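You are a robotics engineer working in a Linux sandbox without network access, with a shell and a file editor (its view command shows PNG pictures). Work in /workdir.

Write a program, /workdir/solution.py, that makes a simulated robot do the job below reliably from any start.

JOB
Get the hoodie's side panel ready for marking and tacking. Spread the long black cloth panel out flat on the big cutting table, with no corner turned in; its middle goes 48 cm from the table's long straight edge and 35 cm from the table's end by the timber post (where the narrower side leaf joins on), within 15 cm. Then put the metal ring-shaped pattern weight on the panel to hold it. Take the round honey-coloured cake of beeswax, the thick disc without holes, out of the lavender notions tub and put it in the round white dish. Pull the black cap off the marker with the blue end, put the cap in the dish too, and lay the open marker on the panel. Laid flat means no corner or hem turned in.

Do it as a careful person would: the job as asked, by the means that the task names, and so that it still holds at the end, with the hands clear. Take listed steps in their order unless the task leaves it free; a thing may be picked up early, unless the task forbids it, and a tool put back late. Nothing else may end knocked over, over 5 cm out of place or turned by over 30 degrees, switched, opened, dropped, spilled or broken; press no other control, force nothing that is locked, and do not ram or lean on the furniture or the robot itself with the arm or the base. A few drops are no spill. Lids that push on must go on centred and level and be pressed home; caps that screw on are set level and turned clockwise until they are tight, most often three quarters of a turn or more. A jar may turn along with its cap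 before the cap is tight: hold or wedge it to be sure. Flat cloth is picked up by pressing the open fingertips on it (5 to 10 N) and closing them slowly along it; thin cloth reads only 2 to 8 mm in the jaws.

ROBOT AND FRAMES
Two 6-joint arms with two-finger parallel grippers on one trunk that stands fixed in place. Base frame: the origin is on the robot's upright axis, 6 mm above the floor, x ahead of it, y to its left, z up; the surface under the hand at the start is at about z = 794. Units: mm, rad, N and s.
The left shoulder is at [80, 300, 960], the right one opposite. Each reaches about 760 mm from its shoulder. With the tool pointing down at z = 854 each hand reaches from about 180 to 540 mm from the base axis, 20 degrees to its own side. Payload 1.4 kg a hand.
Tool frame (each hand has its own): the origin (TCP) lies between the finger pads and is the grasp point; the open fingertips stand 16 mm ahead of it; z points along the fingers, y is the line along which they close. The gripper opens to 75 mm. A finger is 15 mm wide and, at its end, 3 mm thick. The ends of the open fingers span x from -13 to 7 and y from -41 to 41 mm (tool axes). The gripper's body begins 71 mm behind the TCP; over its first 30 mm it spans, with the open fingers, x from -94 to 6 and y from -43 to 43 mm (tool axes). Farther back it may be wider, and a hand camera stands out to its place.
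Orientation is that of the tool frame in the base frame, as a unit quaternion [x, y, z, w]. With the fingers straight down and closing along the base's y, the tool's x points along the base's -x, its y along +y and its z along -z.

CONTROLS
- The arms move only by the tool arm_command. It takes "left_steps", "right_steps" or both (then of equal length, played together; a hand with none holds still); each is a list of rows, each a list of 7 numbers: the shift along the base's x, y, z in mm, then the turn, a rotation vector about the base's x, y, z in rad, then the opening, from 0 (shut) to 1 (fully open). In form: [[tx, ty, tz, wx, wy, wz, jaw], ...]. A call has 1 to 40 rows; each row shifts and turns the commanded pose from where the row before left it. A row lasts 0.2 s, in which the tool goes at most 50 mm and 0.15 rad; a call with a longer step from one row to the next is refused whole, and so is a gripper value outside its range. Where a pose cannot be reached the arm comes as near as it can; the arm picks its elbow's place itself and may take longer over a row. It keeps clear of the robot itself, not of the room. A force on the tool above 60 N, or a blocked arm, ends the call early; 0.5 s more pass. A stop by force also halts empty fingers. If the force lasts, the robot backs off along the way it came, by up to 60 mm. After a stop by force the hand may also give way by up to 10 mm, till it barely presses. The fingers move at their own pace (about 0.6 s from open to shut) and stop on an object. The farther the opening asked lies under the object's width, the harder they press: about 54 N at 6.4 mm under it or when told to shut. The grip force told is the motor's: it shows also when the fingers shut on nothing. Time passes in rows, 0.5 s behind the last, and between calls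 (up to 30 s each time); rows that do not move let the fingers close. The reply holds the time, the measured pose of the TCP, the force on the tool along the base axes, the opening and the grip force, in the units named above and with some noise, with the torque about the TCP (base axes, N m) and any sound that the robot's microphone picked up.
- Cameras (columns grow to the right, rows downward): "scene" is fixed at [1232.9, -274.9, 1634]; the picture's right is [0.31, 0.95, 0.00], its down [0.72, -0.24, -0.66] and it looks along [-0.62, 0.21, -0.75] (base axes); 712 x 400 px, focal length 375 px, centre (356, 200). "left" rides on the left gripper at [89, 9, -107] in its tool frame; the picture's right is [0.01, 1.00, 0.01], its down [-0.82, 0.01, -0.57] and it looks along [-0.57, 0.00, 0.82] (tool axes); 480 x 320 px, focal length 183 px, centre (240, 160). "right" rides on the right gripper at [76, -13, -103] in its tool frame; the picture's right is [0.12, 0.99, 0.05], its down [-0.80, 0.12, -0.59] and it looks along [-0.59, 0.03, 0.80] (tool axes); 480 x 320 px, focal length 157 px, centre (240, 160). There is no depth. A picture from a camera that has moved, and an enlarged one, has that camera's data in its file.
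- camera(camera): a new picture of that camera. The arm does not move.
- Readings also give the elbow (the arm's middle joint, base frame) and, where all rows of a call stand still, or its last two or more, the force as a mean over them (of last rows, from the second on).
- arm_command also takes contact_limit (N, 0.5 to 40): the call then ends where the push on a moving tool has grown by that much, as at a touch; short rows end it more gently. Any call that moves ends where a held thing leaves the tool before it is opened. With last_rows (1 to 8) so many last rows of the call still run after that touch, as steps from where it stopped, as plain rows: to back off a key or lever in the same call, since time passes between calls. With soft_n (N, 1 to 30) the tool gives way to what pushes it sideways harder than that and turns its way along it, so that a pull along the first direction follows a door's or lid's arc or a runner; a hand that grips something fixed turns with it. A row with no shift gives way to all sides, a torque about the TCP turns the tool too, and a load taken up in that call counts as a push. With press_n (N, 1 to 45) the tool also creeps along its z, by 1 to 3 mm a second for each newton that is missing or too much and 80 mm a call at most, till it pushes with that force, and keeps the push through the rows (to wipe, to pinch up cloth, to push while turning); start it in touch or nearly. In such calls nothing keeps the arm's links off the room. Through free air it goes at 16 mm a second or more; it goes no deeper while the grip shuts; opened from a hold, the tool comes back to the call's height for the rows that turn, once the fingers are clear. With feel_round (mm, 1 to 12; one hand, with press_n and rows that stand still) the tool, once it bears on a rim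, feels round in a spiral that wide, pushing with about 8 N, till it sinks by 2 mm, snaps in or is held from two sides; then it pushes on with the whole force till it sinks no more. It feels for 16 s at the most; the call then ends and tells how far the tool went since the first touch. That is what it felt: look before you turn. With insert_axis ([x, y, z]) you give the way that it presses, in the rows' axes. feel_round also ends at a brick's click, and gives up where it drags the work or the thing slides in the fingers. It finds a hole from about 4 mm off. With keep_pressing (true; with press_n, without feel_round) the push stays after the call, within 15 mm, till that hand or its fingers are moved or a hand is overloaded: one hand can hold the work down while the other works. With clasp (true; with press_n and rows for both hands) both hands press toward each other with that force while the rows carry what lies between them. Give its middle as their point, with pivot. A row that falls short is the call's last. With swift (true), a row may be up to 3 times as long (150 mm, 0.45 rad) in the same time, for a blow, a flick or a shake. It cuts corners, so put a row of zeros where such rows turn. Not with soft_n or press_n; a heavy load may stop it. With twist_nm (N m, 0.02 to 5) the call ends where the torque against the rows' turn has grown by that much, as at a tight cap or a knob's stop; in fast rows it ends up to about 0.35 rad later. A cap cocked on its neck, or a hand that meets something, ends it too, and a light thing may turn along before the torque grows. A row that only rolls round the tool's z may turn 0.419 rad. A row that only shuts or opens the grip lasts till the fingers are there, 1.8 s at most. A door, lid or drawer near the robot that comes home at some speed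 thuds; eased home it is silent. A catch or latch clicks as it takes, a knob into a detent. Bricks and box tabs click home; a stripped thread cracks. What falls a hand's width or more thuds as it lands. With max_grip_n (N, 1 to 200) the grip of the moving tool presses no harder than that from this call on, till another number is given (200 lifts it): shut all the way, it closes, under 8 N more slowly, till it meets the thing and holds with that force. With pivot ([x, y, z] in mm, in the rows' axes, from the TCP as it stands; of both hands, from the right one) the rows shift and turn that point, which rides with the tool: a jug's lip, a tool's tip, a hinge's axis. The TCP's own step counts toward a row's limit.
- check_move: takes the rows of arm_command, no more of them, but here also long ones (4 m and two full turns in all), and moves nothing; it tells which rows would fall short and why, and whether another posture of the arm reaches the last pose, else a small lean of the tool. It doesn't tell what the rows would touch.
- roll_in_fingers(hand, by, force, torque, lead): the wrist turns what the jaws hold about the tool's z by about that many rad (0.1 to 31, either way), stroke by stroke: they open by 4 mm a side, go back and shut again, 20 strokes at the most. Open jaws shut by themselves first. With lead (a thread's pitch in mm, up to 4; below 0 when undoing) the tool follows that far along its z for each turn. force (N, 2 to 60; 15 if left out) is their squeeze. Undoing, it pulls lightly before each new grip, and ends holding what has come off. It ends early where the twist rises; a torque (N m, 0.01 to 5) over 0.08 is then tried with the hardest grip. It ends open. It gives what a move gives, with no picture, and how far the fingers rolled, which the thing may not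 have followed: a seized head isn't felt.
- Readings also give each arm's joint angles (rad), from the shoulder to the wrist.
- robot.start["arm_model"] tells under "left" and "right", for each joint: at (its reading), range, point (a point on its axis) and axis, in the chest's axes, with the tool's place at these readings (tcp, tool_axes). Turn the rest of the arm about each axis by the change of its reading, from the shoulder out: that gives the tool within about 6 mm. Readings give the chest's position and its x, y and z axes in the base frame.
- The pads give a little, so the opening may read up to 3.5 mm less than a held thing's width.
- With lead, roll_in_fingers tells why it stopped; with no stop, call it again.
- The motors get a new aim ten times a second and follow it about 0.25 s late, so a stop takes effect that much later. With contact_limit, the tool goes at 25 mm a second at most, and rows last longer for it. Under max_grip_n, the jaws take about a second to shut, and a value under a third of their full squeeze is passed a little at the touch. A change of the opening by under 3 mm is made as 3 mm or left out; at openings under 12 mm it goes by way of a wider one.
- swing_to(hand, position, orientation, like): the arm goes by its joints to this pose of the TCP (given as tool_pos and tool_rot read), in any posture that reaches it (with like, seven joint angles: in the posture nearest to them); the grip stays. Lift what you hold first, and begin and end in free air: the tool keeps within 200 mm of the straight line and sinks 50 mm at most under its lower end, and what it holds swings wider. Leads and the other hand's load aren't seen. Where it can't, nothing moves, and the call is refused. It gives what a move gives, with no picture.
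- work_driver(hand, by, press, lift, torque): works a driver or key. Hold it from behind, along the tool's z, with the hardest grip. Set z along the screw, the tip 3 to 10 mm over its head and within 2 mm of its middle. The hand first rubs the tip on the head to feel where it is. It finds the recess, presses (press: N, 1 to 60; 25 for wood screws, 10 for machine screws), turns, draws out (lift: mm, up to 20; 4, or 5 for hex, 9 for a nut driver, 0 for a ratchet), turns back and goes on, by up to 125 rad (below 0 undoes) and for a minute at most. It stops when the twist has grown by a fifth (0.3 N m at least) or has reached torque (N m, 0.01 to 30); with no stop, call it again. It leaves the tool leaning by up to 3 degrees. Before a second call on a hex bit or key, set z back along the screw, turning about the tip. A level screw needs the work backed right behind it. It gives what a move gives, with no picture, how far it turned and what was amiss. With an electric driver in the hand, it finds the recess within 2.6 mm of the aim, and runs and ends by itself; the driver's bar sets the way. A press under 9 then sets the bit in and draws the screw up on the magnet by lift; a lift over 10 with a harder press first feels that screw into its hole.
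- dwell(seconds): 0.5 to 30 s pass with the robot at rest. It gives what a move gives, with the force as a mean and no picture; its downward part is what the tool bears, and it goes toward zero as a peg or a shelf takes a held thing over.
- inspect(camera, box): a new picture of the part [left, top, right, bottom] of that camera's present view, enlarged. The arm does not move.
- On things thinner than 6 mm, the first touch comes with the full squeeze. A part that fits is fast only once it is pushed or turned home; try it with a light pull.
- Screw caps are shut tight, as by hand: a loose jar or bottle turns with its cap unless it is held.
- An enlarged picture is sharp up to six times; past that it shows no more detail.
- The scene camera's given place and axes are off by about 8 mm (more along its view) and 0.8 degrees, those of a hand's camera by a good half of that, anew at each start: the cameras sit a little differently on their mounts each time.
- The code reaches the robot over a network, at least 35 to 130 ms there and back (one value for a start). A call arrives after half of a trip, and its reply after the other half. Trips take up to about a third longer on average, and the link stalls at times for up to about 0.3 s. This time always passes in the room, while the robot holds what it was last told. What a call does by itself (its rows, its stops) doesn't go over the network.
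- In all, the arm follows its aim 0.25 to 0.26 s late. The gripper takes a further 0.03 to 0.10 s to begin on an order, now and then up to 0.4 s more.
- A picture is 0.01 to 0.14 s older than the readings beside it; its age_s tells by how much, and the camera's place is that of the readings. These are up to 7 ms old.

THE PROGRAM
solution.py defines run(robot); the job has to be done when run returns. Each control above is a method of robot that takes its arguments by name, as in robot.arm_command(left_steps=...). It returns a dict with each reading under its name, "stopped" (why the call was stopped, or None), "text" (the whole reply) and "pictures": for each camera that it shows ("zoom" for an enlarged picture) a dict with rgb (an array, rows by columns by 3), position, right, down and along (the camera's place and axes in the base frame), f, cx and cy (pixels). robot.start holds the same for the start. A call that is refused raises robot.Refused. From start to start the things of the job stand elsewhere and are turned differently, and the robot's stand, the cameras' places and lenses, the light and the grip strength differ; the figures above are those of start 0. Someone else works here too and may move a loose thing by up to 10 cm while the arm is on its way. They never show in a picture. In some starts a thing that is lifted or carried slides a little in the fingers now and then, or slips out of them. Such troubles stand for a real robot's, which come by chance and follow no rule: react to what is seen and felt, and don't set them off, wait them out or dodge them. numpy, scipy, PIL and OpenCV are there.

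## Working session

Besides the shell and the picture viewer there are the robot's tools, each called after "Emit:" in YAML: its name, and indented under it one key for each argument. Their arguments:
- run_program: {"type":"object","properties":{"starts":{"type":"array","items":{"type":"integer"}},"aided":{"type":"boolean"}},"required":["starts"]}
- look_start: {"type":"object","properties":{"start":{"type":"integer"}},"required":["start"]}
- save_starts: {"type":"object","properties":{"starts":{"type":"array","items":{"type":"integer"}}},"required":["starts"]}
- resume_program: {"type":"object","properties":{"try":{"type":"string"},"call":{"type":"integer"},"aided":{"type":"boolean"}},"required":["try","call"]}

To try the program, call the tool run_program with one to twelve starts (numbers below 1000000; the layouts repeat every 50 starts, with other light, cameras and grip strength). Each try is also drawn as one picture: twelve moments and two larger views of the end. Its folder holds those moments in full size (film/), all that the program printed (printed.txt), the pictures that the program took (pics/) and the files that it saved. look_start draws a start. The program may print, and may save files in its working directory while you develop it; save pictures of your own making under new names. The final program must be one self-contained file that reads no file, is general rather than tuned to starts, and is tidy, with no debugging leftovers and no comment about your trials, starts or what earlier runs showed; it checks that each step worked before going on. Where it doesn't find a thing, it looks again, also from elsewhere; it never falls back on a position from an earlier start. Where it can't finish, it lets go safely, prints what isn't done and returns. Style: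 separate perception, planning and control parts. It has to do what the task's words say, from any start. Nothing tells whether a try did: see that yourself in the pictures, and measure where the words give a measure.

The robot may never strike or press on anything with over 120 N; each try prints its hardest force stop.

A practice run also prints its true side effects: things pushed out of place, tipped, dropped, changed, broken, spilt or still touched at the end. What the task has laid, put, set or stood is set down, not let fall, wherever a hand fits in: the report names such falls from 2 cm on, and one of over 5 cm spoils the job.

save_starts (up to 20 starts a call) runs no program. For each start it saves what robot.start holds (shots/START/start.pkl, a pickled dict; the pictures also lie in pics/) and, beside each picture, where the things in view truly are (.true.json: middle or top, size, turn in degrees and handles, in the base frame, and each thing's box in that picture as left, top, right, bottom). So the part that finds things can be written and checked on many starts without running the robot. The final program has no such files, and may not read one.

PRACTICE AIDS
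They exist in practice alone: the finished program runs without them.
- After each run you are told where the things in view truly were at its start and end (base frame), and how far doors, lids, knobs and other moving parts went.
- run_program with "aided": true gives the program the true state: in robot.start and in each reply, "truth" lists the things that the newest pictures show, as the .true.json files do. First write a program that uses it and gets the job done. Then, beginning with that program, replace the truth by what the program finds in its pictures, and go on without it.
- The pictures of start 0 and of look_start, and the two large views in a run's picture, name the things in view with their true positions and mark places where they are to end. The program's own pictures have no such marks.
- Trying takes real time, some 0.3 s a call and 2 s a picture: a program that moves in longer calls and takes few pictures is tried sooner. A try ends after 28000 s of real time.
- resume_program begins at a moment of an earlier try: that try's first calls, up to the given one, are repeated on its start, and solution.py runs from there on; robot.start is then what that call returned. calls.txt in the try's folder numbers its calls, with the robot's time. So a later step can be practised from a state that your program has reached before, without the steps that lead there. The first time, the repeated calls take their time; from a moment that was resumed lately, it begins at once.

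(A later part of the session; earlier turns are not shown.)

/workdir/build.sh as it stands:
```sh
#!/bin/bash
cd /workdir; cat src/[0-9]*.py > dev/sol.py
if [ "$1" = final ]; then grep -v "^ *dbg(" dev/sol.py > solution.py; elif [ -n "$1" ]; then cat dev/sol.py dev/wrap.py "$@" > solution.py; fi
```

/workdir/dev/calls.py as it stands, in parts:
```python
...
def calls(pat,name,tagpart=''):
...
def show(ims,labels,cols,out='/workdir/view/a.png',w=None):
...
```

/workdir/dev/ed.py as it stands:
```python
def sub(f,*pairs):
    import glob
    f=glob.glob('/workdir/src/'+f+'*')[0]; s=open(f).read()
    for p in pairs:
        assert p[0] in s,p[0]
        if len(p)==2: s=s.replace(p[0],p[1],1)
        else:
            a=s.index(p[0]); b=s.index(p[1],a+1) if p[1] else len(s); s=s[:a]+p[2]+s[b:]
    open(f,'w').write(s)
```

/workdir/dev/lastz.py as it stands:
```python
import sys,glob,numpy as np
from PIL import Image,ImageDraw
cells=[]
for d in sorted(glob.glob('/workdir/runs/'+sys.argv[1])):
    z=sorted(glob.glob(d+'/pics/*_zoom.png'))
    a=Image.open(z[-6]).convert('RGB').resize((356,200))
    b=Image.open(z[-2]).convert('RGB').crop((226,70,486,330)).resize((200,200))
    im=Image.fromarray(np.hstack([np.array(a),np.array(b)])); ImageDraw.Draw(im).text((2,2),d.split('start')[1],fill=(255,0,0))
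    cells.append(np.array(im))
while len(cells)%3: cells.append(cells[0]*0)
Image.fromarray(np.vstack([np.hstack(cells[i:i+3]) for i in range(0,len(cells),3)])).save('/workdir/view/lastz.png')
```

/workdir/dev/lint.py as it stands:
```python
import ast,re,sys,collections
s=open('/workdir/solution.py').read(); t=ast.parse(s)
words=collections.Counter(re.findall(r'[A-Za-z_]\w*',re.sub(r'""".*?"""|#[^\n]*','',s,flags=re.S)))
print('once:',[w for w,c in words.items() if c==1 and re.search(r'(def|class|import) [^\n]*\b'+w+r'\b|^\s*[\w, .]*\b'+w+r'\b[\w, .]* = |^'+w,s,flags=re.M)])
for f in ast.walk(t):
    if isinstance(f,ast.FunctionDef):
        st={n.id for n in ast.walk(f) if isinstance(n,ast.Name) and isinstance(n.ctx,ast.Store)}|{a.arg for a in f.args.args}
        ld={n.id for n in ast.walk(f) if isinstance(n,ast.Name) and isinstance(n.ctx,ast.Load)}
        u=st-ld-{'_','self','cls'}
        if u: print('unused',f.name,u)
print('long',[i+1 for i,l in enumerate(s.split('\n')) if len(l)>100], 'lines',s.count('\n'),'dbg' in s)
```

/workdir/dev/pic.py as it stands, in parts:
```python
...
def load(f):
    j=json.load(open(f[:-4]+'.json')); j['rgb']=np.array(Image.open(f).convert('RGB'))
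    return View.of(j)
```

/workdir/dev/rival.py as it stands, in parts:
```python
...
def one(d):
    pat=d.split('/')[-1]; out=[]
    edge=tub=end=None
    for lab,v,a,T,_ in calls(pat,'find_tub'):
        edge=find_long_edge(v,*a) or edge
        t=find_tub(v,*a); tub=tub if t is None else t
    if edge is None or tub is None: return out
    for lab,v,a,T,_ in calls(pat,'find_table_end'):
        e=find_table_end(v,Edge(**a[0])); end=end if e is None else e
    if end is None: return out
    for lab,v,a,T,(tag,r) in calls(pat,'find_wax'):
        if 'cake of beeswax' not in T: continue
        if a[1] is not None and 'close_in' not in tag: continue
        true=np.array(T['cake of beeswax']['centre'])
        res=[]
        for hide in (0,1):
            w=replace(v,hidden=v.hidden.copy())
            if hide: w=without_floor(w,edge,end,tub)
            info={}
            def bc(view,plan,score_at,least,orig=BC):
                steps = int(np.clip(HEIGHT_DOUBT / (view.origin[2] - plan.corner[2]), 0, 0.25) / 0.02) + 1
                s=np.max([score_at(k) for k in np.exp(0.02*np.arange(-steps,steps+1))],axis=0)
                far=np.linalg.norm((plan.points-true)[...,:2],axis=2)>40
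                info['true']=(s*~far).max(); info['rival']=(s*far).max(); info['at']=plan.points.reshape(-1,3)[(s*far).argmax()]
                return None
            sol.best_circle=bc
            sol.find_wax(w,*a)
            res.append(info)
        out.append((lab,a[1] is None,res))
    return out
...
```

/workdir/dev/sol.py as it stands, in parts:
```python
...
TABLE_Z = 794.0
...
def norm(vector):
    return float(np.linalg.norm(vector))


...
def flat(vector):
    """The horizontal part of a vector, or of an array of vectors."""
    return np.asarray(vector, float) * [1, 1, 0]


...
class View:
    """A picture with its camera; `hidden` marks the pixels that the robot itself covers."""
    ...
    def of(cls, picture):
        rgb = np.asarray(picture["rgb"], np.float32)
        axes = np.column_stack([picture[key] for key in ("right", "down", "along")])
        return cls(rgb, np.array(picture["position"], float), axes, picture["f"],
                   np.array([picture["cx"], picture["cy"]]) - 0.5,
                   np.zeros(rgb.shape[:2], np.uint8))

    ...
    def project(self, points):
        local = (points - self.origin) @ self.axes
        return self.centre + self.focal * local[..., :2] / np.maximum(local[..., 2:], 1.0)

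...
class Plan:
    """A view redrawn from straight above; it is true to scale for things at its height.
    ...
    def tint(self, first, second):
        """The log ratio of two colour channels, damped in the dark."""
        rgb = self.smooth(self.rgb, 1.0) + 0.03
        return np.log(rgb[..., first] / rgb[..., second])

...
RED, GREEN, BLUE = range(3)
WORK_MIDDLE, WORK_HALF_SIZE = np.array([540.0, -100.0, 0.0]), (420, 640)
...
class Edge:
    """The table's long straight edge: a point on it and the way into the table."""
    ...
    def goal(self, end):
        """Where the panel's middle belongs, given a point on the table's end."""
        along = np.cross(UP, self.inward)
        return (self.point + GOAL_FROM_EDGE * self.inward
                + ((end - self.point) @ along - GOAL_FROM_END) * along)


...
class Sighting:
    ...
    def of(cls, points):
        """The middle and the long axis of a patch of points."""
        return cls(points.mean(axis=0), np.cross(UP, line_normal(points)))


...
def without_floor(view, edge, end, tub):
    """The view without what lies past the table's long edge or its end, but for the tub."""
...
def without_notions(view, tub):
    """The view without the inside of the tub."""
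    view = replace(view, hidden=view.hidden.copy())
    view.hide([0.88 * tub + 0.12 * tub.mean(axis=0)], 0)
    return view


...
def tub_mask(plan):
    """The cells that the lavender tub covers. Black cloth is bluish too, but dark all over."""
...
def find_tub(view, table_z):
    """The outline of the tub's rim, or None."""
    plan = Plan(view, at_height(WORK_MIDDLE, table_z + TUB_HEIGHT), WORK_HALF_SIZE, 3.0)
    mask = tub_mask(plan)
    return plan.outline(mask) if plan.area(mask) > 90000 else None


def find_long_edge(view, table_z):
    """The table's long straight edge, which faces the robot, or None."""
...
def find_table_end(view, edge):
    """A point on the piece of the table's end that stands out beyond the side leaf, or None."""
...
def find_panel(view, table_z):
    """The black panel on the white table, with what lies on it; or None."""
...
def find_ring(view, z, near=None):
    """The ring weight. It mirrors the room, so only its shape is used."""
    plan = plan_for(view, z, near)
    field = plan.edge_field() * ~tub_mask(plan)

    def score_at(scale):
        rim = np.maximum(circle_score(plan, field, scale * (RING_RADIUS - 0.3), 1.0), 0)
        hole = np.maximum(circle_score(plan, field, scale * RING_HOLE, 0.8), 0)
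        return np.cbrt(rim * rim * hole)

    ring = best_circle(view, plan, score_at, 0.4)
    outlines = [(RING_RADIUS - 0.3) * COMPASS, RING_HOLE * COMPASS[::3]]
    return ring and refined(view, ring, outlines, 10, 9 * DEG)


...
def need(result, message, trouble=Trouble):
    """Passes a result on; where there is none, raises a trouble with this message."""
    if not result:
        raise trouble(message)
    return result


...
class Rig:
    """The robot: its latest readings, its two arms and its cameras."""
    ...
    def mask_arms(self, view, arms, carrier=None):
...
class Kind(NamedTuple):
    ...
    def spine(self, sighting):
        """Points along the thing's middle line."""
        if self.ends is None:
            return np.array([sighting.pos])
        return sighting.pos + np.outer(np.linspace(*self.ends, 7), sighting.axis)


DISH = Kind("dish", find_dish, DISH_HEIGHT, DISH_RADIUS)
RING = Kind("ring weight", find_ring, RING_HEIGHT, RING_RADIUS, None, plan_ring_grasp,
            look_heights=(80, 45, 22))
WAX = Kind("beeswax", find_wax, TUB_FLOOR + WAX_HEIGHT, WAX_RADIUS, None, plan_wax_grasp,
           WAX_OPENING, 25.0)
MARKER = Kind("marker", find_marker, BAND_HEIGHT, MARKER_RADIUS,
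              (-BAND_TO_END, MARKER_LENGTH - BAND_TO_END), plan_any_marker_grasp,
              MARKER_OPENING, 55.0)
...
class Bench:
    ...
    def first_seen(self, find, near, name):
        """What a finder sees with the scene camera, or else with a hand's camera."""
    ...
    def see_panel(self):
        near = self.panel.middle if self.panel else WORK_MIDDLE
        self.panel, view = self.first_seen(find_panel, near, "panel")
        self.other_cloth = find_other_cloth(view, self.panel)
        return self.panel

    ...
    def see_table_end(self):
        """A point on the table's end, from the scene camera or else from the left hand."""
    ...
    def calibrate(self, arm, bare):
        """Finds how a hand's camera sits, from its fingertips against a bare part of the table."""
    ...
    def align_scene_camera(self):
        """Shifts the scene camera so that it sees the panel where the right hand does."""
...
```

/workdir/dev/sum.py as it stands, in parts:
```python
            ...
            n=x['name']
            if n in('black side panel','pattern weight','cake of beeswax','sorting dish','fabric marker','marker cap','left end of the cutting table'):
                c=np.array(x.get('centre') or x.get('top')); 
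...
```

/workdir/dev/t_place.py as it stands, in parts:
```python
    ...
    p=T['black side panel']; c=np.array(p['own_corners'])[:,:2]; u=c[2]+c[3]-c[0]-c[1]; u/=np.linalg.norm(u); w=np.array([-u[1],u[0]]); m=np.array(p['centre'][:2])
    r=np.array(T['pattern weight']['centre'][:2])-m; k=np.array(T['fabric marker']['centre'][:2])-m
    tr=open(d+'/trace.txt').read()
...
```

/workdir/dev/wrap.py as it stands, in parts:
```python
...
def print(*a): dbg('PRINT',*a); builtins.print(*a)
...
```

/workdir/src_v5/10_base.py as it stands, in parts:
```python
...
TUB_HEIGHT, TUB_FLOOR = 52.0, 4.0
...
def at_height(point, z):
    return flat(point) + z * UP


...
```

View /workdir/view/a.png

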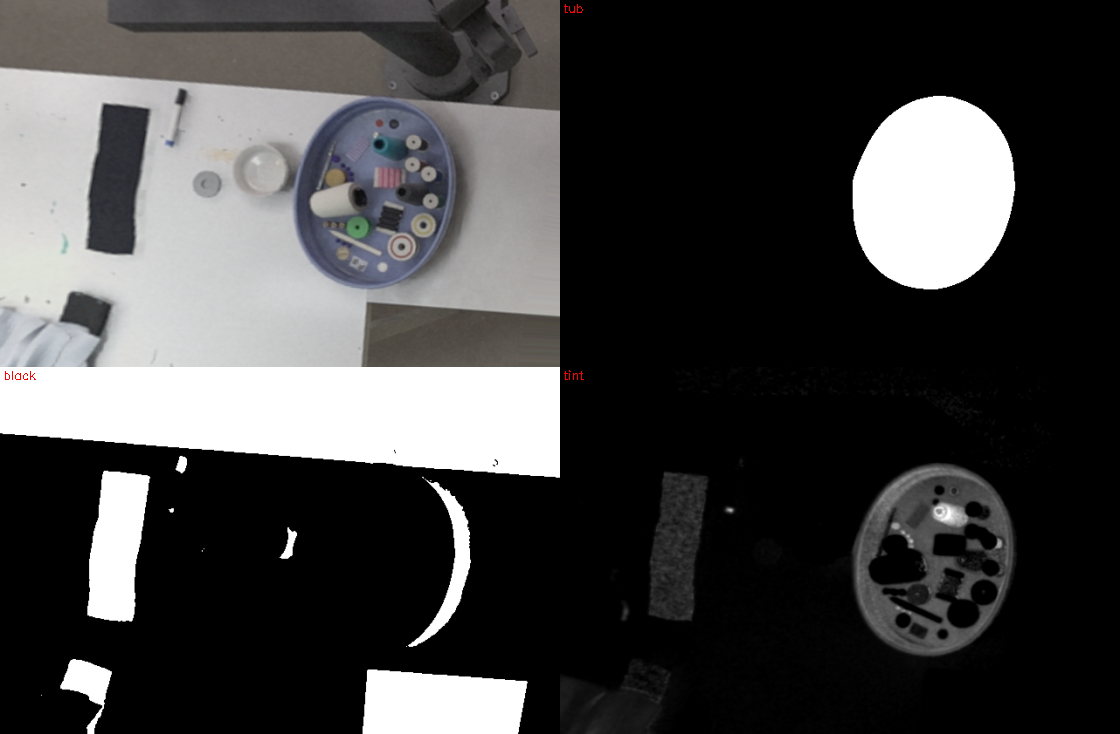

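```bash
cd /workdir; python3 - <<'E'
import sys; sys.path.insert(0,'dev')
from ed import sub
sub('60',('''    def see_panel(self):
        near = self.panel.middle if self.panel else WORK_MIDDLE
        self.panel, view = self.first_seen(find_panel, near, "panel")
''','''    def see_panel(self):
        def find(view, table_z):                      # the floor is dark too
            return find_panel(without_floor(view, self.edge, self.end, self.tub), table_z)

        near = self.panel.middle if self.panel else WORK_MIDDLE
        self.panel, view = self.first_seen(find, near, "panel")
'''),
('''        """A point on the table's end, from the scene camera or else from the left hand."""''',
'''        """Finds a point on the table's end, with the scene camera or else the left hand's."""'''),
('''        need(end is not None, "the table's end is not to be seen")
        return end
''','''        need(end is not None, "the table's end is not to be seen")
        self.end = end
'''),
('''        bench.see_panel()
        end = bench.see_table_end()
        for arm in self.rig.arms:
            bench.calibrate(arm, bench.edge.goal(end))
        bench.end = end + bench.align_scene_camera()
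''','''        bench.see_table_end()
        bench.see_panel()
        for arm in self.rig.arms:
            bench.calibrate(arm, bench.edge.goal(bench.end))
        bench.end += bench.align_scene_camera()
'''))
E
./build.sh final; python3 dev/lint.py; ls shots | tr '\n' ' '; ls shots/0 shots/0/pics; head -c 600 shots/0/pics/*scene.true.json
```

```text
once: ['numpy', 'Exception', 'an', 'run']
long [] lines 2106 False
0 1 10 11 12 13 14 15 16 17 18 19 2 20 21 22 23 24 25 26 27 28 29 3 30 31 32 33 34 35 36 37 38 39 4 5 6 7 8 9 shots/0:
pics
start.pkl

shots/0/pics:
000_left.json
000_left.png
000_left.true.json
000_right.json
000_right.png
000_right.true.json
000_scene.json
000_scene.png
000_scene.true.json
{"time_s": 0.0, "things": [{"name": "black side panel", "centre": [541.0, -436.0, 795.0], "corners": [[703.0, -363.0, 795.0], [367.0, -392.0, 795.0], [376.0, -504.0, 795.0], [712.0, -474.0, 795.0]], "top_z": 796.0, "own_corners": [[367.0, -392.0, 795.0], [376.0, -504.0, 795.0], [712.0, -474.0, 795.0], [703.0, -363.0, 795.0]], "lies_open": 1.0, "box": [194, 191, 257, 297]}, {"name": "left end of the cutting table", "top": [759.0, -170.0, 794.0], "size": [340.0, 300.0], "yaw": -84.0}, {"name": "pattern weight", "centre": [344.0, -121.0, 798.0], "size": [62.0, 62.0, 8.0], "yaw": -149.0, "tilt": 0
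```

Emit:
save_starts:
  starts: [300,301,302,303,304,305,306,307,308,309,310,311,312,313,314,315,316,317,318,319]

```text
shots/300: start.pkl, pics/000_scene.true.json, pics/000_right.true.json, pics/000_left.true.json
shots/301: start.pkl, pics/000_scene.true.json, pics/000_right.true.json, pics/000_left.true.json
shots/302: start.pkl, pics/000_scene.true.json, pics/000_right.true.json, pics/000_left.true.json
shots/303: start.pkl, pics/000_scene.true.json, pics/000_right.true.json, pics/000_left.true.json
shots/304: start.pkl, pics/000_scene.true.json, pics/000_right.true.json, pics/000_left.true.json
shots/305: start.pkl, pics/000_scene.true.json, pics/000_right.true.json, pics/000_left.true.json
shots/306: start.pkl, pics/000_scene.true.json, pics/000_right.true.json, pics/000_left.true.json
shots/307: start.pkl, pics/000_scene.true.json, pics/000_right.true.json, pics/000_left.true.json
shots/308: start.pkl, pics/000_scene.true.json, pics/000_right.true.json, pics/000_left.true.json
shots/309: start.pkl, pics/000_scene.true.json, pics/000_right.true.json, pics/000_left.true.json
shots/310: start.pkl, pics/000_scene.true.json, pics/000_right.true.json, pics/000_left.true.json
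shots/311: start.pkl, pics/000_scene.true.json, pics/000_right.true.json, pics/000_left.true.json
shots/312: start.pkl, pics/000_scene.true.json, pics/000_right.true.json, pics/000_left.true.json
shots/313: start.pkl, pics/000_scene.true.json, pics/000_right.true.json, pics/000_left.true.json
shots/314: start.pkl, pics/000_scene.true.json, pics/000_right.true.json, pics/000_left.true.json
shots/315: start.pkl, pics/000_scene.true.json, pics/000_right.true.json, pics/000_left.true.json
shots/316: start.pkl, pics/000_scene.true.json, pics/000_right.true.json, pics/000_left.true.json
shots/317: start.pkl, pics/000_scene.true.json, pics/000_right.true.json, pics/000_left.true.json
shots/318: start.pkl, pics/000_scene.true.json, pics/000_right.true.json, pics/000_left.true.json
shots/319: start.pkl, pics/000_scene.true.json, pics/000_right.true.json, pics/000_left.true.json
```

```bash
cd /workdir/dev; grep -n "^class Rig" -A75 ../src/50_control.py; cat > pan.py <<'E'
from calls import *
import multiprocessing as mp
def one(d):
    pat=d.split('/')[-1]; out=[]
    edge=tub=end=None
    for lab,v,a,T,_ in calls(pat,'find_tub'):
        edge=find_long_edge(v,*a) or edge
        t=find_tub(v,*a); tub=tub if t is None else t
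    if edge is None or tub is None: return out
    for lab,v,a,T,_ in calls(pat,'find_table_end'):
        e=find_table_end(v,Edge(**a[0])); end=end if e is None else e
    if end is None: return out
    for lab,v,a,T,(tag,r) in calls(pat,'find_panel'):
        p,q=find_panel(v,*a),find_panel(without_floor(v,edge,end,tub),*a)
        out.append((lab,p and (p.middle,p.area),q and (q.middle,q.area),np.array(T['black side panel']['centre'])))
    return out
if __name__=='__main__':
    ds=[d.rsplit('/',1)[0] for d in sorted(glob.glob('/workdir/runs/*/calls.pkl'))][-100:]
    with mp.Pool(2) as p: R=[x for o in p.map(one,ds) for x in o]
    print(len(R))
    for lab,p,q,t in R:
        if not p or not q or norm(p[0]-q[0])>2 or abs(p[1]/q[1]-1)>0.02: print(lab,p,q,t)
E
time timeout 570 python3 pan.py 2>&1 | tail -30; cd ..; python3 - <<'E'
s=open('dev/lastz.py').read().replace("    a=Image","    if len(z)<6: continue\n    a=Image"); open('dev/lastz.py','w').write(s)
E
python3 dev/lastz.py '038*'
```

```text
156:class Rig:
157-    """The robot: its latest readings, its two arms and its cameras."""
158-
159-    def __init__(self, robot):
160-        self.robot, self.readings = robot, robot.start
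161-        self.arms = self.left, self.right = Arm(self, "left"), Arm(self, "right")
162-        self.scene_camera = View.of(robot.start["pictures"]["scene"])
163-        self.scene_shift = np.zeros(3)
164-        self.heard_pop = False
165-
166-    def other(self, arm):
167-        return self.left if arm is self.right else self.right
168-
169-    def play(self, ways, **options):
170-        """Aims each of these arms at its poses one after the other, a row each."""
171-        for arm, poses in ways.items():
172-            need(poses and all(poses), f"the {arm.name} hand cannot reach there")
173-        for first in range(0, max(map(len, ways.values())), 40):
174-            steps = {f"{arm.name}_steps": arm.rows(poses[first:first + 40])
175-                     for arm, poses in ways.items()}
176-            try:
177-                self.readings = self.robot.arm_command(**steps, **options)
178-            except self.robot.Refused as refusal:
179-                raise Trouble(f"a move was refused: {refusal}") from refusal
180-            cut_short = self.readings["stopped"] or (
181-                "out of reach" in self.readings["text"] and "an arm fell short of its aim")
182-            for arm, poses in ways.items():
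183-                arm.aim = arm.pose if cut_short else poses[first:first + 40][-1]
184-            self.heard_pop |= "heard: pop" in self.readings["text"]
185-            self.check_loads()
186-            need(not cut_short, cut_short)
187-
188-    def check_loads(self):
189-        empty = [arm for arm in self.arms if arm.load and arm.opening < 1.2 * arm.load.kind.radius]
190-        lost = " and the ".join(arm.load.kind.name for arm in empty)
191-        for arm in empty:
192-            arm.load = None
193-        need(not empty, f"the {lost} slipped out of the fingers")
194-
195-    def rest(self):
196-        """Lets the arms and fingers come to rest."""
197-        self.readings = self.robot.dwell(seconds=1.5)
198-        self.check_loads()
199-
200-    def pull_apart(self, puller, holder, direction):
201-        """Pulls harder and harder with both hands; tells whether what they hold has come apart."""
202-        pulls = {puller: direction, holder: -direction}
203-        aims = {arm: arm.aim for arm in pulls}
204-        span = (puller.pose.pos - holder.pose.pos) @ direction
205-        most = min(arm.chain.strength(aims[arm], direction) for arm in pulls)
206-
207-        def ramp(first, last):
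208-            self.play({arm: [arm.chain.pushing(aims[arm], force * pull)
209-                             for force in most * np.linspace(first, last, 13)[1:]]
210-                       for arm, pull in pulls.items()})
211-
212-        for first, last in itertools.pairwise((0, 0.4, 0.5, 0.6, 0.7, 0.8, 0.9, 1)):
213-            ramp(first, last)
214-            dbg('pull', last * most, (puller.pose.pos - holder.pose.pos) @ direction - span)
215-            if (puller.pose.pos - holder.pose.pos) @ direction > span + 50:
216-                return True
217-        ramp(1, 0)
218-        return False
219-
220-    def mask_arms(self, view, arms, carrier=None):
221-        for arm in arms:
222-            parts = [arm.pose.carry(part) for part in hand_parts(arm.opening)]
223-            if arm is not carrier:
224-                joints = arm.chain.links(arm.reading("joint angles")[arm.chain.used])[0]
225-                girth = box(*[(-35, 35)] * 3)
226-                parts += [arm.pose.carry(part) for part in CAMERA_PARTS]
227-                parts += [np.vstack([a + girth, b + girth]) for a, b in zip(joints, joints[1:5])]
228-            view.hide(parts, 3 if arm is carrier else 20)
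229-        return view
230-
231-    def hand_view(self, arm, mask_other=True):
1199
029/162:41 (array([ 628.5, -254.4,  803.3]), np.float64(35400.0)) (array([ 615.6, -255.2,  803.3]), np.float64(38224.0)) [ 636. -249.  796.]
029/162:42 (array([ 628.5, -254.4,  803.3]), np.float64(35404.0)) (array([ 615.6, -255.2,  803.3]), np.float64(38228.0)) [ 636. -249.  796.]
033/12:41 (array([ 628.7, -236.9,  803.5]), np.float64(36788.0)) (array([ 620.2, -237.8,  803.5]), np.float64(38704.0)) [ 639. -233.  797.]
033/12:42 (array([ 628.7, -236.9,  803.5]), np.float64(36780.0)) (array([ 620.8, -237.8,  803.5]), np.float64(38588.0)) [ 639. -233.  797.]
real	1m30.224s
user	2m41.242s
sys	0m9.832s
```

View /workdir/view/lastz.png

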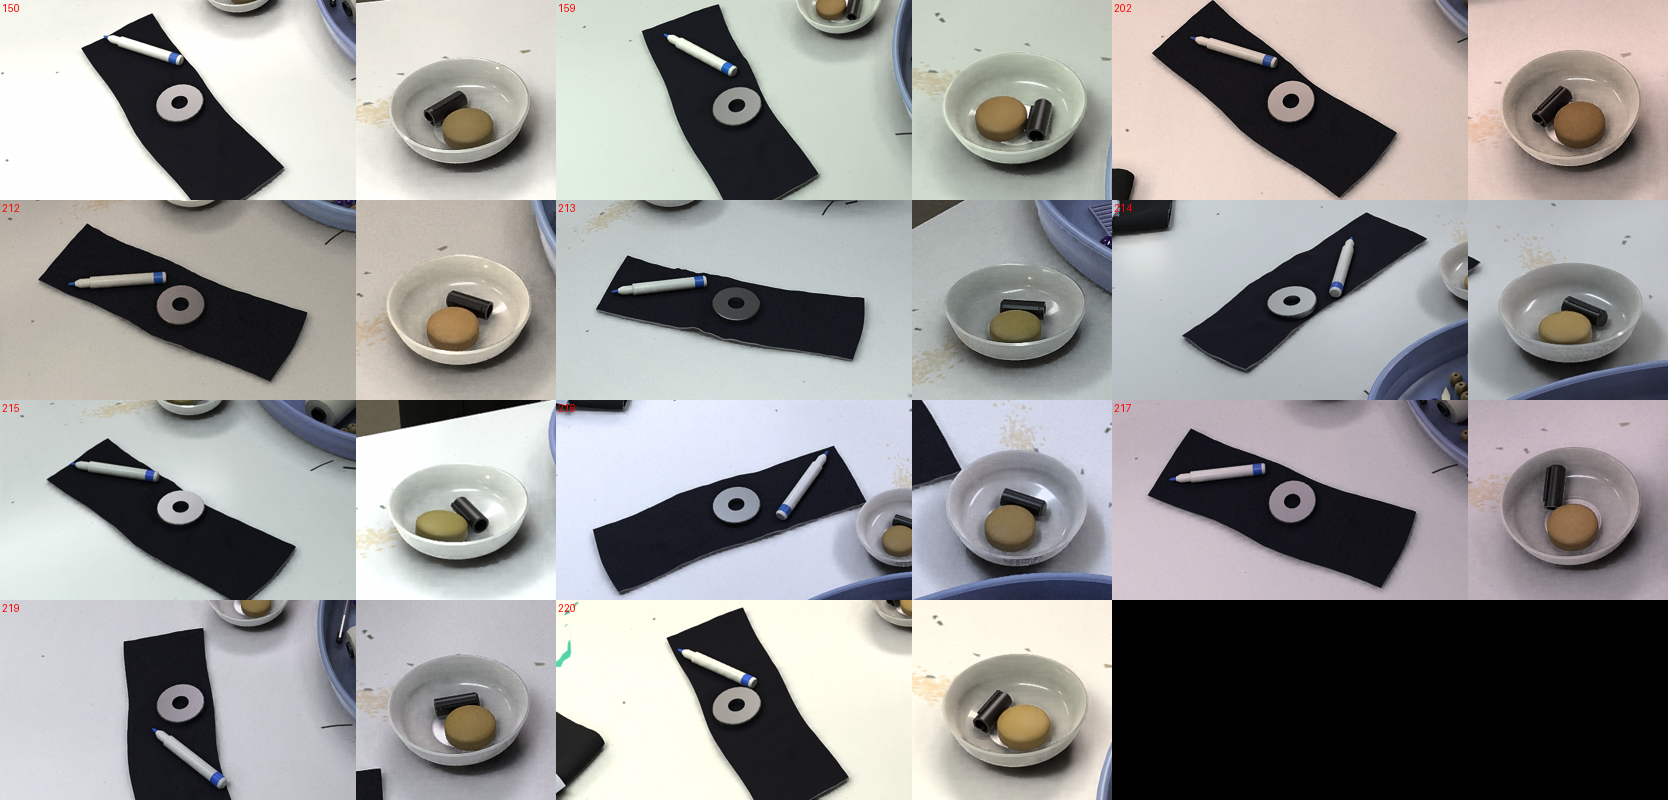

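Emit:
save_starts:
  starts: [320,321,322,323,324,325,326,327,328,329,330,331,332,333,334,335,336,337,338,339]

```text
shots/320: start.pkl, pics/000_scene.true.json, pics/000_right.true.json, pics/000_left.true.json
shots/321: start.pkl, pics/000_scene.true.json, pics/000_right.true.json, pics/000_left.true.json
shots/322: start.pkl, pics/000_scene.true.json, pics/000_right.true.json, pics/000_left.true.json
shots/323: start.pkl, pics/000_scene.true.json, pics/000_right.true.json, pics/000_left.true.json
shots/324: start.pkl, pics/000_scene.true.json, pics/000_right.true.json, pics/000_left.true.json
shots/325: start.pkl, pics/000_scene.true.json, pics/000_right.true.json, pics/000_left.true.json
shots/326: start.pkl, pics/000_scene.true.json, pics/000_right.true.json, pics/000_left.true.json
shots/327: start.pkl, pics/000_scene.true.json, pics/000_right.true.json, pics/000_left.true.json
shots/328: start.pkl, pics/000_scene.true.json, pics/000_right.true.json, pics/000_left.true.json
shots/329: start.pkl, pics/000_scene.true.json, pics/000_right.true.json, pics/000_left.true.json
shots/330: start.pkl, pics/000_scene.true.json, pics/000_right.true.json, pics/000_left.true.json
shots/331: start.pkl, pics/000_scene.true.json, pics/000_right.true.json, pics/000_left.true.json
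shots/332: start.pkl, pics/000_scene.true.json, pics/000_right.true.json, pics/000_left.true.json
shots/333: start.pkl, pics/000_scene.true.json, pics/000_right.true.json, pics/000_left.true.json
shots/334: start.pkl, pics/000_scene.true.json, pics/000_right.true.json, pics/000_left.true.json
shots/335: start.pkl, pics/000_scene.true.json, pics/000_right.true.json, pics/000_left.true.json
shots/336: start.pkl, pics/000_scene.true.json, pics/000_right.true.json, pics/000_left.true.json
shots/337: start.pkl, pics/000_scene.true.json, pics/000_right.true.json, pics/000_left.true.json
shots/338: start.pkl, pics/000_scene.true.json, pics/000_right.true.json, pics/000_left.true.json
shots/339: start.pkl, pics/000_scene.true.json, pics/000_right.true.json, pics/000_left.true.json
```

Emit:
save_starts:
  starts: [350,351,352,353,354,355,356,357,358,359,360,361,362,363,364,365,366,367,368,369]

```text
shots/350: start.pkl, pics/000_scene.true.json, pics/000_right.true.json, pics/000_left.true.json
shots/351: start.pkl, pics/000_scene.true.json, pics/000_right.true.json, pics/000_left.true.json
shots/352: start.pkl, pics/000_scene.true.json, pics/000_right.true.json, pics/000_left.true.json
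shots/353: start.pkl, pics/000_scene.true.json, pics/000_right.true.json, pics/000_left.true.json
shots/354: start.pkl, pics/000_scene.true.json, pics/000_right.true.json, pics/000_left.true.json
shots/355: start.pkl, pics/000_scene.true.json, pics/000_right.true.json, pics/000_left.true.json
shots/356: start.pkl, pics/000_scene.true.json, pics/000_right.true.json, pics/000_left.true.json
shots/357: start.pkl, pics/000_scene.true.json, pics/000_right.true.json, pics/000_left.true.json
shots/358: start.pkl, pics/000_scene.true.json, pics/000_right.true.json, pics/000_left.true.json
shots/359: start.pkl, pics/000_scene.true.json, pics/000_right.true.json, pics/000_left.true.json
shots/360: start.pkl, pics/000_scene.true.json, pics/000_right.true.json, pics/000_left.true.json
shots/361: start.pkl, pics/000_scene.true.json, pics/000_right.true.json, pics/000_left.true.json
shots/362: start.pkl, pics/000_scene.true.json, pics/000_right.true.json, pics/000_left.true.json
shots/363: start.pkl, pics/000_scene.true.json, pics/000_right.true.json, pics/000_left.true.json
shots/364: start.pkl, pics/000_scene.true.json, pics/000_right.true.json, pics/000_left.true.json
shots/365: start.pkl, pics/000_scene.true.json, pics/000_right.true.json, pics/000_left.true.json
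shots/366: start.pkl, pics/000_scene.true.json, pics/000_right.true.json, pics/000_left.true.json
shots/367: start.pkl, pics/000_scene.true.json, pics/000_right.true.json, pics/000_left.true.json
shots/368: start.pkl, pics/000_scene.true.json, pics/000_right.true.json, pics/000_left.true.json
shots/369: start.pkl, pics/000_scene.true.json, pics/000_right.true.json, pics/000_left.true.json
```

Emit:
save_starts:
  starts: [370,371,372,373,374,375,376,377,378,379,380,381,382,383,384,385,386,387,388,389]

```text
shots/370: start.pkl, pics/000_scene.true.json, pics/000_right.true.json, pics/000_left.true.json
shots/371: start.pkl, pics/000_scene.true.json, pics/000_right.true.json, pics/000_left.true.json
shots/372: start.pkl, pics/000_scene.true.json, pics/000_right.true.json, pics/000_left.true.json
shots/373: start.pkl, pics/000_scene.true.json, pics/000_right.true.json, pics/000_left.true.json
shots/374: start.pkl, pics/000_scene.true.json, pics/000_right.true.json, pics/000_left.true.json
shots/375: start.pkl, pics/000_scene.true.json, pics/000_right.true.json, pics/000_left.true.json
shots/376: start.pkl, pics/000_scene.true.json, pics/000_right.true.json, pics/000_left.true.json
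shots/377: start.pkl, pics/000_scene.true.json, pics/000_right.true.json, pics/000_left.true.json
shots/378: start.pkl, pics/000_scene.true.json, pics/000_right.true.json, pics/000_left.true.json
shots/379: start.pkl, pics/000_scene.true.json, pics/000_right.true.json, pics/000_left.true.json
shots/380: start.pkl, pics/000_scene.true.json, pics/000_right.true.json, pics/000_left.true.json
shots/381: start.pkl, pics/000_scene.true.json, pics/000_right.true.json, pics/000_left.true.json
shots/382: start.pkl, pics/000_scene.true.json, pics/000_right.true.json, pics/000_left.true.json
shots/383: start.pkl, pics/000_scene.true.json, pics/000_right.true.json, pics/000_left.true.json
shots/384: start.pkl, pics/000_scene.true.json, pics/000_right.true.json, pics/000_left.true.json
shots/385: start.pkl, pics/000_scene.true.json, pics/000_right.true.json, pics/000_left.true.json
shots/386: start.pkl, pics/000_scene.true.json, pics/000_right.true.json, pics/000_left.true.json
shots/387: start.pkl, pics/000_scene.true.json, pics/000_right.true.json, pics/000_left.true.json
shots/388: start.pkl, pics/000_scene.true.json, pics/000_right.true.json, pics/000_left.true.json
shots/389: start.pkl, pics/000_scene.true.json, pics/000_right.true.json, pics/000_left.true.json
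```

Emit:
save_starts:
  starts: [400,401,402,403,404,405,406,407,408,409,410,411,412,413,414,415,416,417,418,419]

```text
shots/400: start.pkl, pics/000_scene.true.json, pics/000_right.true.json, pics/000_left.true.json
shots/401: start.pkl, pics/000_scene.true.json, pics/000_right.true.json, pics/000_left.true.json
shots/402: start.pkl, pics/000_scene.true.json, pics/000_right.true.json, pics/000_left.true.json
shots/403: start.pkl, pics/000_scene.true.json, pics/000_right.true.json, pics/000_left.true.json
shots/404: start.pkl, pics/000_scene.true.json, pics/000_right.true.json, pics/000_left.true.json
shots/405: start.pkl, pics/000_scene.true.json, pics/000_right.true.json, pics/000_left.true.json
shots/406: start.pkl, pics/000_scene.true.json, pics/000_right.true.json, pics/000_left.true.json
shots/407: start.pkl, pics/000_scene.true.json, pics/000_right.true.json, pics/000_left.true.json
shots/408: start.pkl, pics/000_scene.true.json, pics/000_right.true.json, pics/000_left.true.json
shots/409: start.pkl, pics/000_scene.true.json, pics/000_right.true.json, pics/000_left.true.json
shots/410: start.pkl, pics/000_scene.true.json, pics/000_right.true.json, pics/000_left.true.json
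shots/411: start.pkl, pics/000_scene.true.json, pics/000_right.true.json, pics/000_left.true.json
shots/412: start.pkl, pics/000_scene.true.json, pics/000_right.true.json, pics/000_left.true.json
shots/413: start.pkl, pics/000_scene.true.json, pics/000_right.true.json, pics/000_left.true.json
shots/414: start.pkl, pics/000_scene.true.json, pics/000_right.true.json, pics/000_left.true.json
shots/415: start.pkl, pics/000_scene.true.json, pics/000_right.true.json, pics/000_left.true.json
shots/416: start.pkl, pics/000_scene.true.json, pics/000_right.true.json, pics/000_left.true.json
shots/417: start.pkl, pics/000_scene.true.json, pics/000_right.true.json, pics/000_left.true.json
shots/418: start.pkl, pics/000_scene.true.json, pics/000_right.true.json, pics/000_left.true.json
shots/419: start.pkl, pics/000_scene.true.json, pics/000_right.true.json, pics/000_left.true.json
```

Emit:
save_starts:
  starts: [420,421,422,423,424,425,426,427,428,429,430,431,432,433,434,435,436,437,438,439]

```text
shots/420: start.pkl, pics/000_scene.true.json, pics/000_right.true.json, pics/000_left.true.json
shots/421: start.pkl, pics/000_scene.true.json, pics/000_right.true.json, pics/000_left.true.json
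shots/422: start.pkl, pics/000_scene.true.json, pics/000_right.true.json, pics/000_left.true.json
shots/423: start.pkl, pics/000_scene.true.json, pics/000_right.true.json, pics/000_left.true.json
shots/424: start.pkl, pics/000_scene.true.json, pics/000_right.true.json, pics/000_left.true.json
shots/425: start.pkl, pics/000_scene.true.json, pics/000_right.true.json, pics/000_left.true.json
shots/426: start.pkl, pics/000_scene.true.json, pics/000_right.true.json, pics/000_left.true.json
shots/427: start.pkl, pics/000_scene.true.json, pics/000_right.true.json, pics/000_left.true.json
shots/428: start.pkl, pics/000_scene.true.json, pics/000_right.true.json, pics/000_left.true.json
shots/429: start.pkl, pics/000_scene.true.json, pics/000_right.true.json, pics/000_left.true.json
shots/430: start.pkl, pics/000_scene.true.json, pics/000_right.true.json, pics/000_left.true.json
shots/431: start.pkl, pics/000_scene.true.json, pics/000_right.true.json, pics/000_left.true.json
shots/432: start.pkl, pics/000_scene.true.json, pics/000_right.true.json, pics/000_left.true.json
shots/433: start.pkl, pics/000_scene.true.json, pics/000_right.true.json, pics/000_left.true.json
shots/434: start.pkl, pics/000_scene.true.json, pics/000_right.true.json, pics/000_left.true.json
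shots/435: start.pkl, pics/000_scene.true.json, pics/000_right.true.json, pics/000_left.true.json
shots/436: start.pkl, pics/000_scene.true.json, pics/000_right.true.json, pics/000_left.true.json
shots/437: start.pkl, pics/000_scene.true.json, pics/000_right.true.json, pics/000_left.true.json
shots/438: start.pkl, pics/000_scene.true.json, pics/000_right.true.json, pics/000_left.true.json
shots/439: start.pkl, pics/000_scene.true.json, pics/000_right.true.json, pics/000_left.true.json
```

```bash
cd /workdir/dev; cat > wide.py <<'E'
from calls import *
import json,types,multiprocessing as mp
def one(n):
    st=pickle.load(open(f'/workdir/shots/{n}/start.pkl','rb'))
    T={}
    for x in json.load(open(f'/workdir/shots/{n}/pics/000_scene.true.json'))['things']: T.setdefault(x['name'],np.array(x.get('centre',x.get('top'))))
    rig=Rig(types.SimpleNamespace(start=st)); v=rig.mask_arms(View.of(st['pictures']['scene']),rig.arms); z=TABLE_Z
    R={}
    tub,edge=find_tub(v,z),find_long_edge(v,z); end=None if edge is None else find_table_end(v,edge)
    R['tub']=None if tub is None else 0
    def err(p,name): return None if p is None else (norm(flat(p-T[name])) if name in T else 0)
    R['goal']=None if end is None else err(edge.goal(end),'left end of the cutting table')
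    if tub is None or end is None: return n,R
    w=without_floor(v,edge,end,tub); p=find_panel(w,z); R['panel']=err(p and p.middle,'black side panel')
    for k,name in ((WAX,'cake of beeswax'),(RING,'pattern weight'),(DISH,'sorting dish'),(MARKER,'fabric marker')):
        s=k.find(w if k is WAX else without_notions(v,tub),z+k.top)
        R[k.name]=err(s and k.spine(s).mean(0),name)
    return n,R
if __name__=='__main__':
    ns=sorted(int(d.split('/')[-1]) for d in glob.glob('/workdir/shots/*'))
    with mp.Pool(2) as p: R=p.map(one,ns)
    for k in ('tub','goal','panel','beeswax','ring weight','dish','marker'):
        S=[(n,r[k]) for n,r in R if k in r]; ok=[e for n,e in S if e is not None]
        print(k,len(S),'pct',np.percentile(ok,[50,90,99]),'none',[n for n,e in S if e is None][:30] if k!='beeswax' else len(S)-len(ok),'far',[(n,round(e)) for n,e in S if e and e>60])
E
time timeout 570 python3 wide.py 2>&1 | tail -30
```

```text
tub 160 pct [0. 0. 0.] none [31, 303, 326, 366, 368, 381, 402, 416, 425, 431] far []
goal 160 pct [19.8 37.5 58.3] none [22, 23, 34, 38, 39, 302, 334, 421, 423] far [(318, 84)]
panel 141 pct [16.8 29.5 56.9] none [3, 14, 20, 21, 25, 32, 35, 311, 314, 320, 322, 325, 332, 335, 338, 364, 370, 371, 372, 375, 376, 382, 385, 388, 403, 414, 418, 420, 422, 432] far [(318, 70)]
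beeswax 141 pct [ 18.6  35.8 155.1] none 58 far [(4, 61), (318, 84), (404, 480)]
ring weight 141 pct [17.5 35.3 52.5] none [16, 331] far [(318, 71)]
dish 141 pct [17.8 36.  62.1] none [] far [(350, 68), (373, 67)]
marker 141 pct [17.2 33.5 91.8] none [3, 14, 16, 18, 20, 24, 310, 311, 316, 318, 322, 360, 361, 370, 372, 376, 382, 403, 413, 414, 420, 422, 426, 430, 432] far [(317, 89), (417, 92), (418, 340)]
real	0m54.648s
user	1m42.497s
sys	0m1.988s
```

```bash
cd /workdir/dev; python3 - <<'E'
from calls import *
import types
ims=[];labs=[]
for n,k in ((404,WAX),(317,MARKER),(418,MARKER),(350,DISH),(303,None),(366,None),(425,None),(402,None),(318,RING)):
    st=pickle.load(open(f'/workdir/shots/{n}/start.pkl','rb'))
    rig=Rig(types.SimpleNamespace(start=st)); v=rig.mask_arms(View.of(st['pictures']['scene']),rig.arms); z=TABLE_Z
    im=v.rgb.copy(); im[v.hidden>0]=im[v.hidden>0]*0.7+[0,40,0]; im=im.astype(np.uint8)
    if k:
        tub,edge=find_tub(v,z),find_long_edge(v,z); end=find_table_end(v,edge)
        s=k.find(without_floor(v,edge,end,tub) if k is WAX else without_notions(v,tub),z+k.top); print(n,s)
        u=v.project(s.pos); cv2.circle(im,(int(u[0]),int(u[1])),14,(255,0,0),1)
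    ims.append(im); labs.append(f'{n} {k and k.name}')
show(ims,labs,3,w=520)
E
```

```text
404 Sighting(pos=array([894.2,  38.7, 812. ]), axis=array([-1. , -0.2,  0. ]), up=None)
317 Sighting(pos=array([ 367.3, -439.9,  806. ]), axis=array([ 0.8, -0.5,  0. ]), up=None)
418 Sighting(pos=array([319.1,  66.9, 806. ]), axis=array([-0.3, -1. ,  0. ]), up=None)
350 Sighting(pos=array([ 538.2, -105.6,  830. ]), axis=None, up=None)
318 Sighting(pos=array([ 460.4, -207.2,  802. ]), axis=None, up=None)
```

View /workdir/view/a.png

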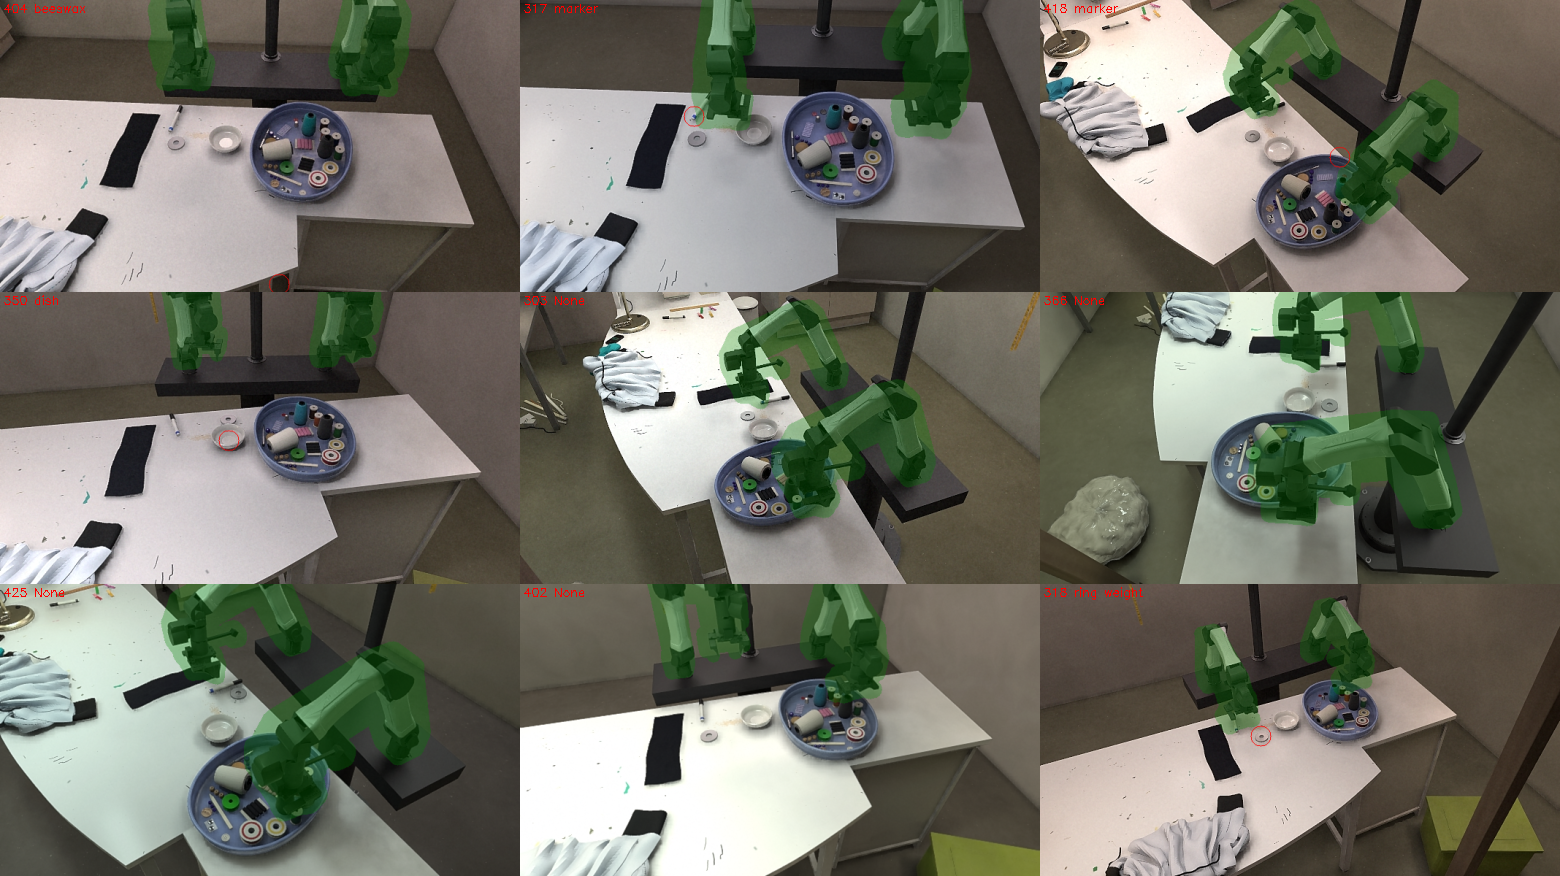

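```bash
cd /workdir; grep -n "LEAF_WIDTH\|GOAL_FROM\|WORK_MIDDLE =\|WORK_HALF" src/10_base.py; grep -n "beyond(" src/*.py | cut -c1-130; cd dev; python3 - <<'E'
from calls import *
import types
def area(v,z):
    plan = Plan(v, at_height(WORK_MIDDLE, z + TUB_HEIGHT), WORK_HALF_SIZE, 3.0); return plan.area(tub_mask(plan))
A=[(area(v,*a),lab) for lab,v,a,T,_ in calls('03*','find_tub')]
print(len(A),sorted(A)[:5],np.median([a for a,l in A]))
for n in (402,31,326,368,381,416,431):
    st=pickle.load(open(f'/workdir/shots/{n}/start.pkl','rb'))
    rig=Rig(types.SimpleNamespace(start=st)); v=View.of(st['pictures']['scene']); a=area(v,TABLE_Z); print(n,a,area(rig.mask_arms(v,rig.arms),TABLE_Z))
E
```

```text
24:GOAL_FROM_EDGE, GOAL_FROM_END, GOAL_TOLERANCE = 480.0, 350.0, 150.0
28:LEAF_WIDTH = 480.0
src/40_plan.py:35:def beyond(edge):
src/60_job.py:62:            found.append(beyond(self.edge))
src/60_job.py:95:        if not thing or beyond(self.edge).aside(thing.pos) < -10:
115 [(np.float64(113724.0), '034/13:5'), (np.float64(113877.0), '034/13:18'), (np.float64(113904.0), '035/27:5'), (np.float64(114084.0), '035/27:18'), (np.float64(115200.0), '035/34:20')] 126072.0
402 77418.0 71379.0
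31 98100.0 78165.0
326 90090.0 73854.0
368 102699.0 81927.0
381 102087.0 85545.0
416 106164.0 78210.0
431 89937.0 62298.0
```

```bash
cd /workdir/dev; python3 - <<'E'
from calls import *
st=pickle.load(open(f'/workdir/shots/402/start.pkl','rb')); v=View.of(st['pictures']['scene'])
plan = Plan(v, at_height(WORK_MIDDLE, TABLE_Z + TUB_HEIGHT), WORK_HALF_SIZE, 3.0)
g=lambda m:np.repeat((m*255.)[...,None],3,2)
show([np.clip(plan.rgb,0,1.2)**.7*210,g(tub_mask(plan)),g(plan.tint(BLUE,RED)>0.12),g(plan.tint(BLUE,GREEN)>0.1),g(plan.rgb[...,BLUE]<0.27),g(plan.tint(BLUE,GREEN)*2)],['','tub','b/r','b/g','dark','b/g'],3,w=500)
import glob
o=[]
for d in glob.glob('/workdir/shots/*'):
    st=pickle.load(open(d+'/start.pkl','rb')); v=View.of(st['pictures']['scene'])
    plan = Plan(v, at_height(WORK_MIDDLE, TABLE_Z + TUB_HEIGHT), WORK_HALF_SIZE, 3.0); m=tub_mask(plan)
    o.append((int(plan.area(m)),d.split('/')[-1],round(float(np.median(plan.rgb[m][:,BLUE])),2),round(float(np.median(plan.tint(BLUE,RED)[m])),2),round(float(np.median(plan.tint(BLUE,GREEN)[m])),2)))
print(sorted(o)[:12]); print(np.percentile([x[2:] for x in o],[0,5,50],axis=0).round(2).tolist())
E
```

```text
[(77418, '402', 0.35, 0.2, 0.13), (89937, '431', 0.32, 0.11, 0.11), (90090, '326', 0.32, 0.11, 0.08), (98100, '31', 0.4, 0.04, 0.03), (99324, '366', 0.38, 0.12, 0.08), (101484, '21', 0.36, 0.2, 0.13), (102087, '381', 0.34, 0.14, 0.1), (102699, '368', 0.36, 0.18, 0.1), (103149, '302', 0.38, 0.22, 0.16), (106164, '416', 0.33, 0.18, 0.14), (106785, '303', 0.32, 0.2, 0.16), (107397, '364', 0.31, 0.17, 0.15)]
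[[0.25, 0.04, 0.03], [0.33, 0.14, 0.11], [0.42, 0.25, 0.19]]
```

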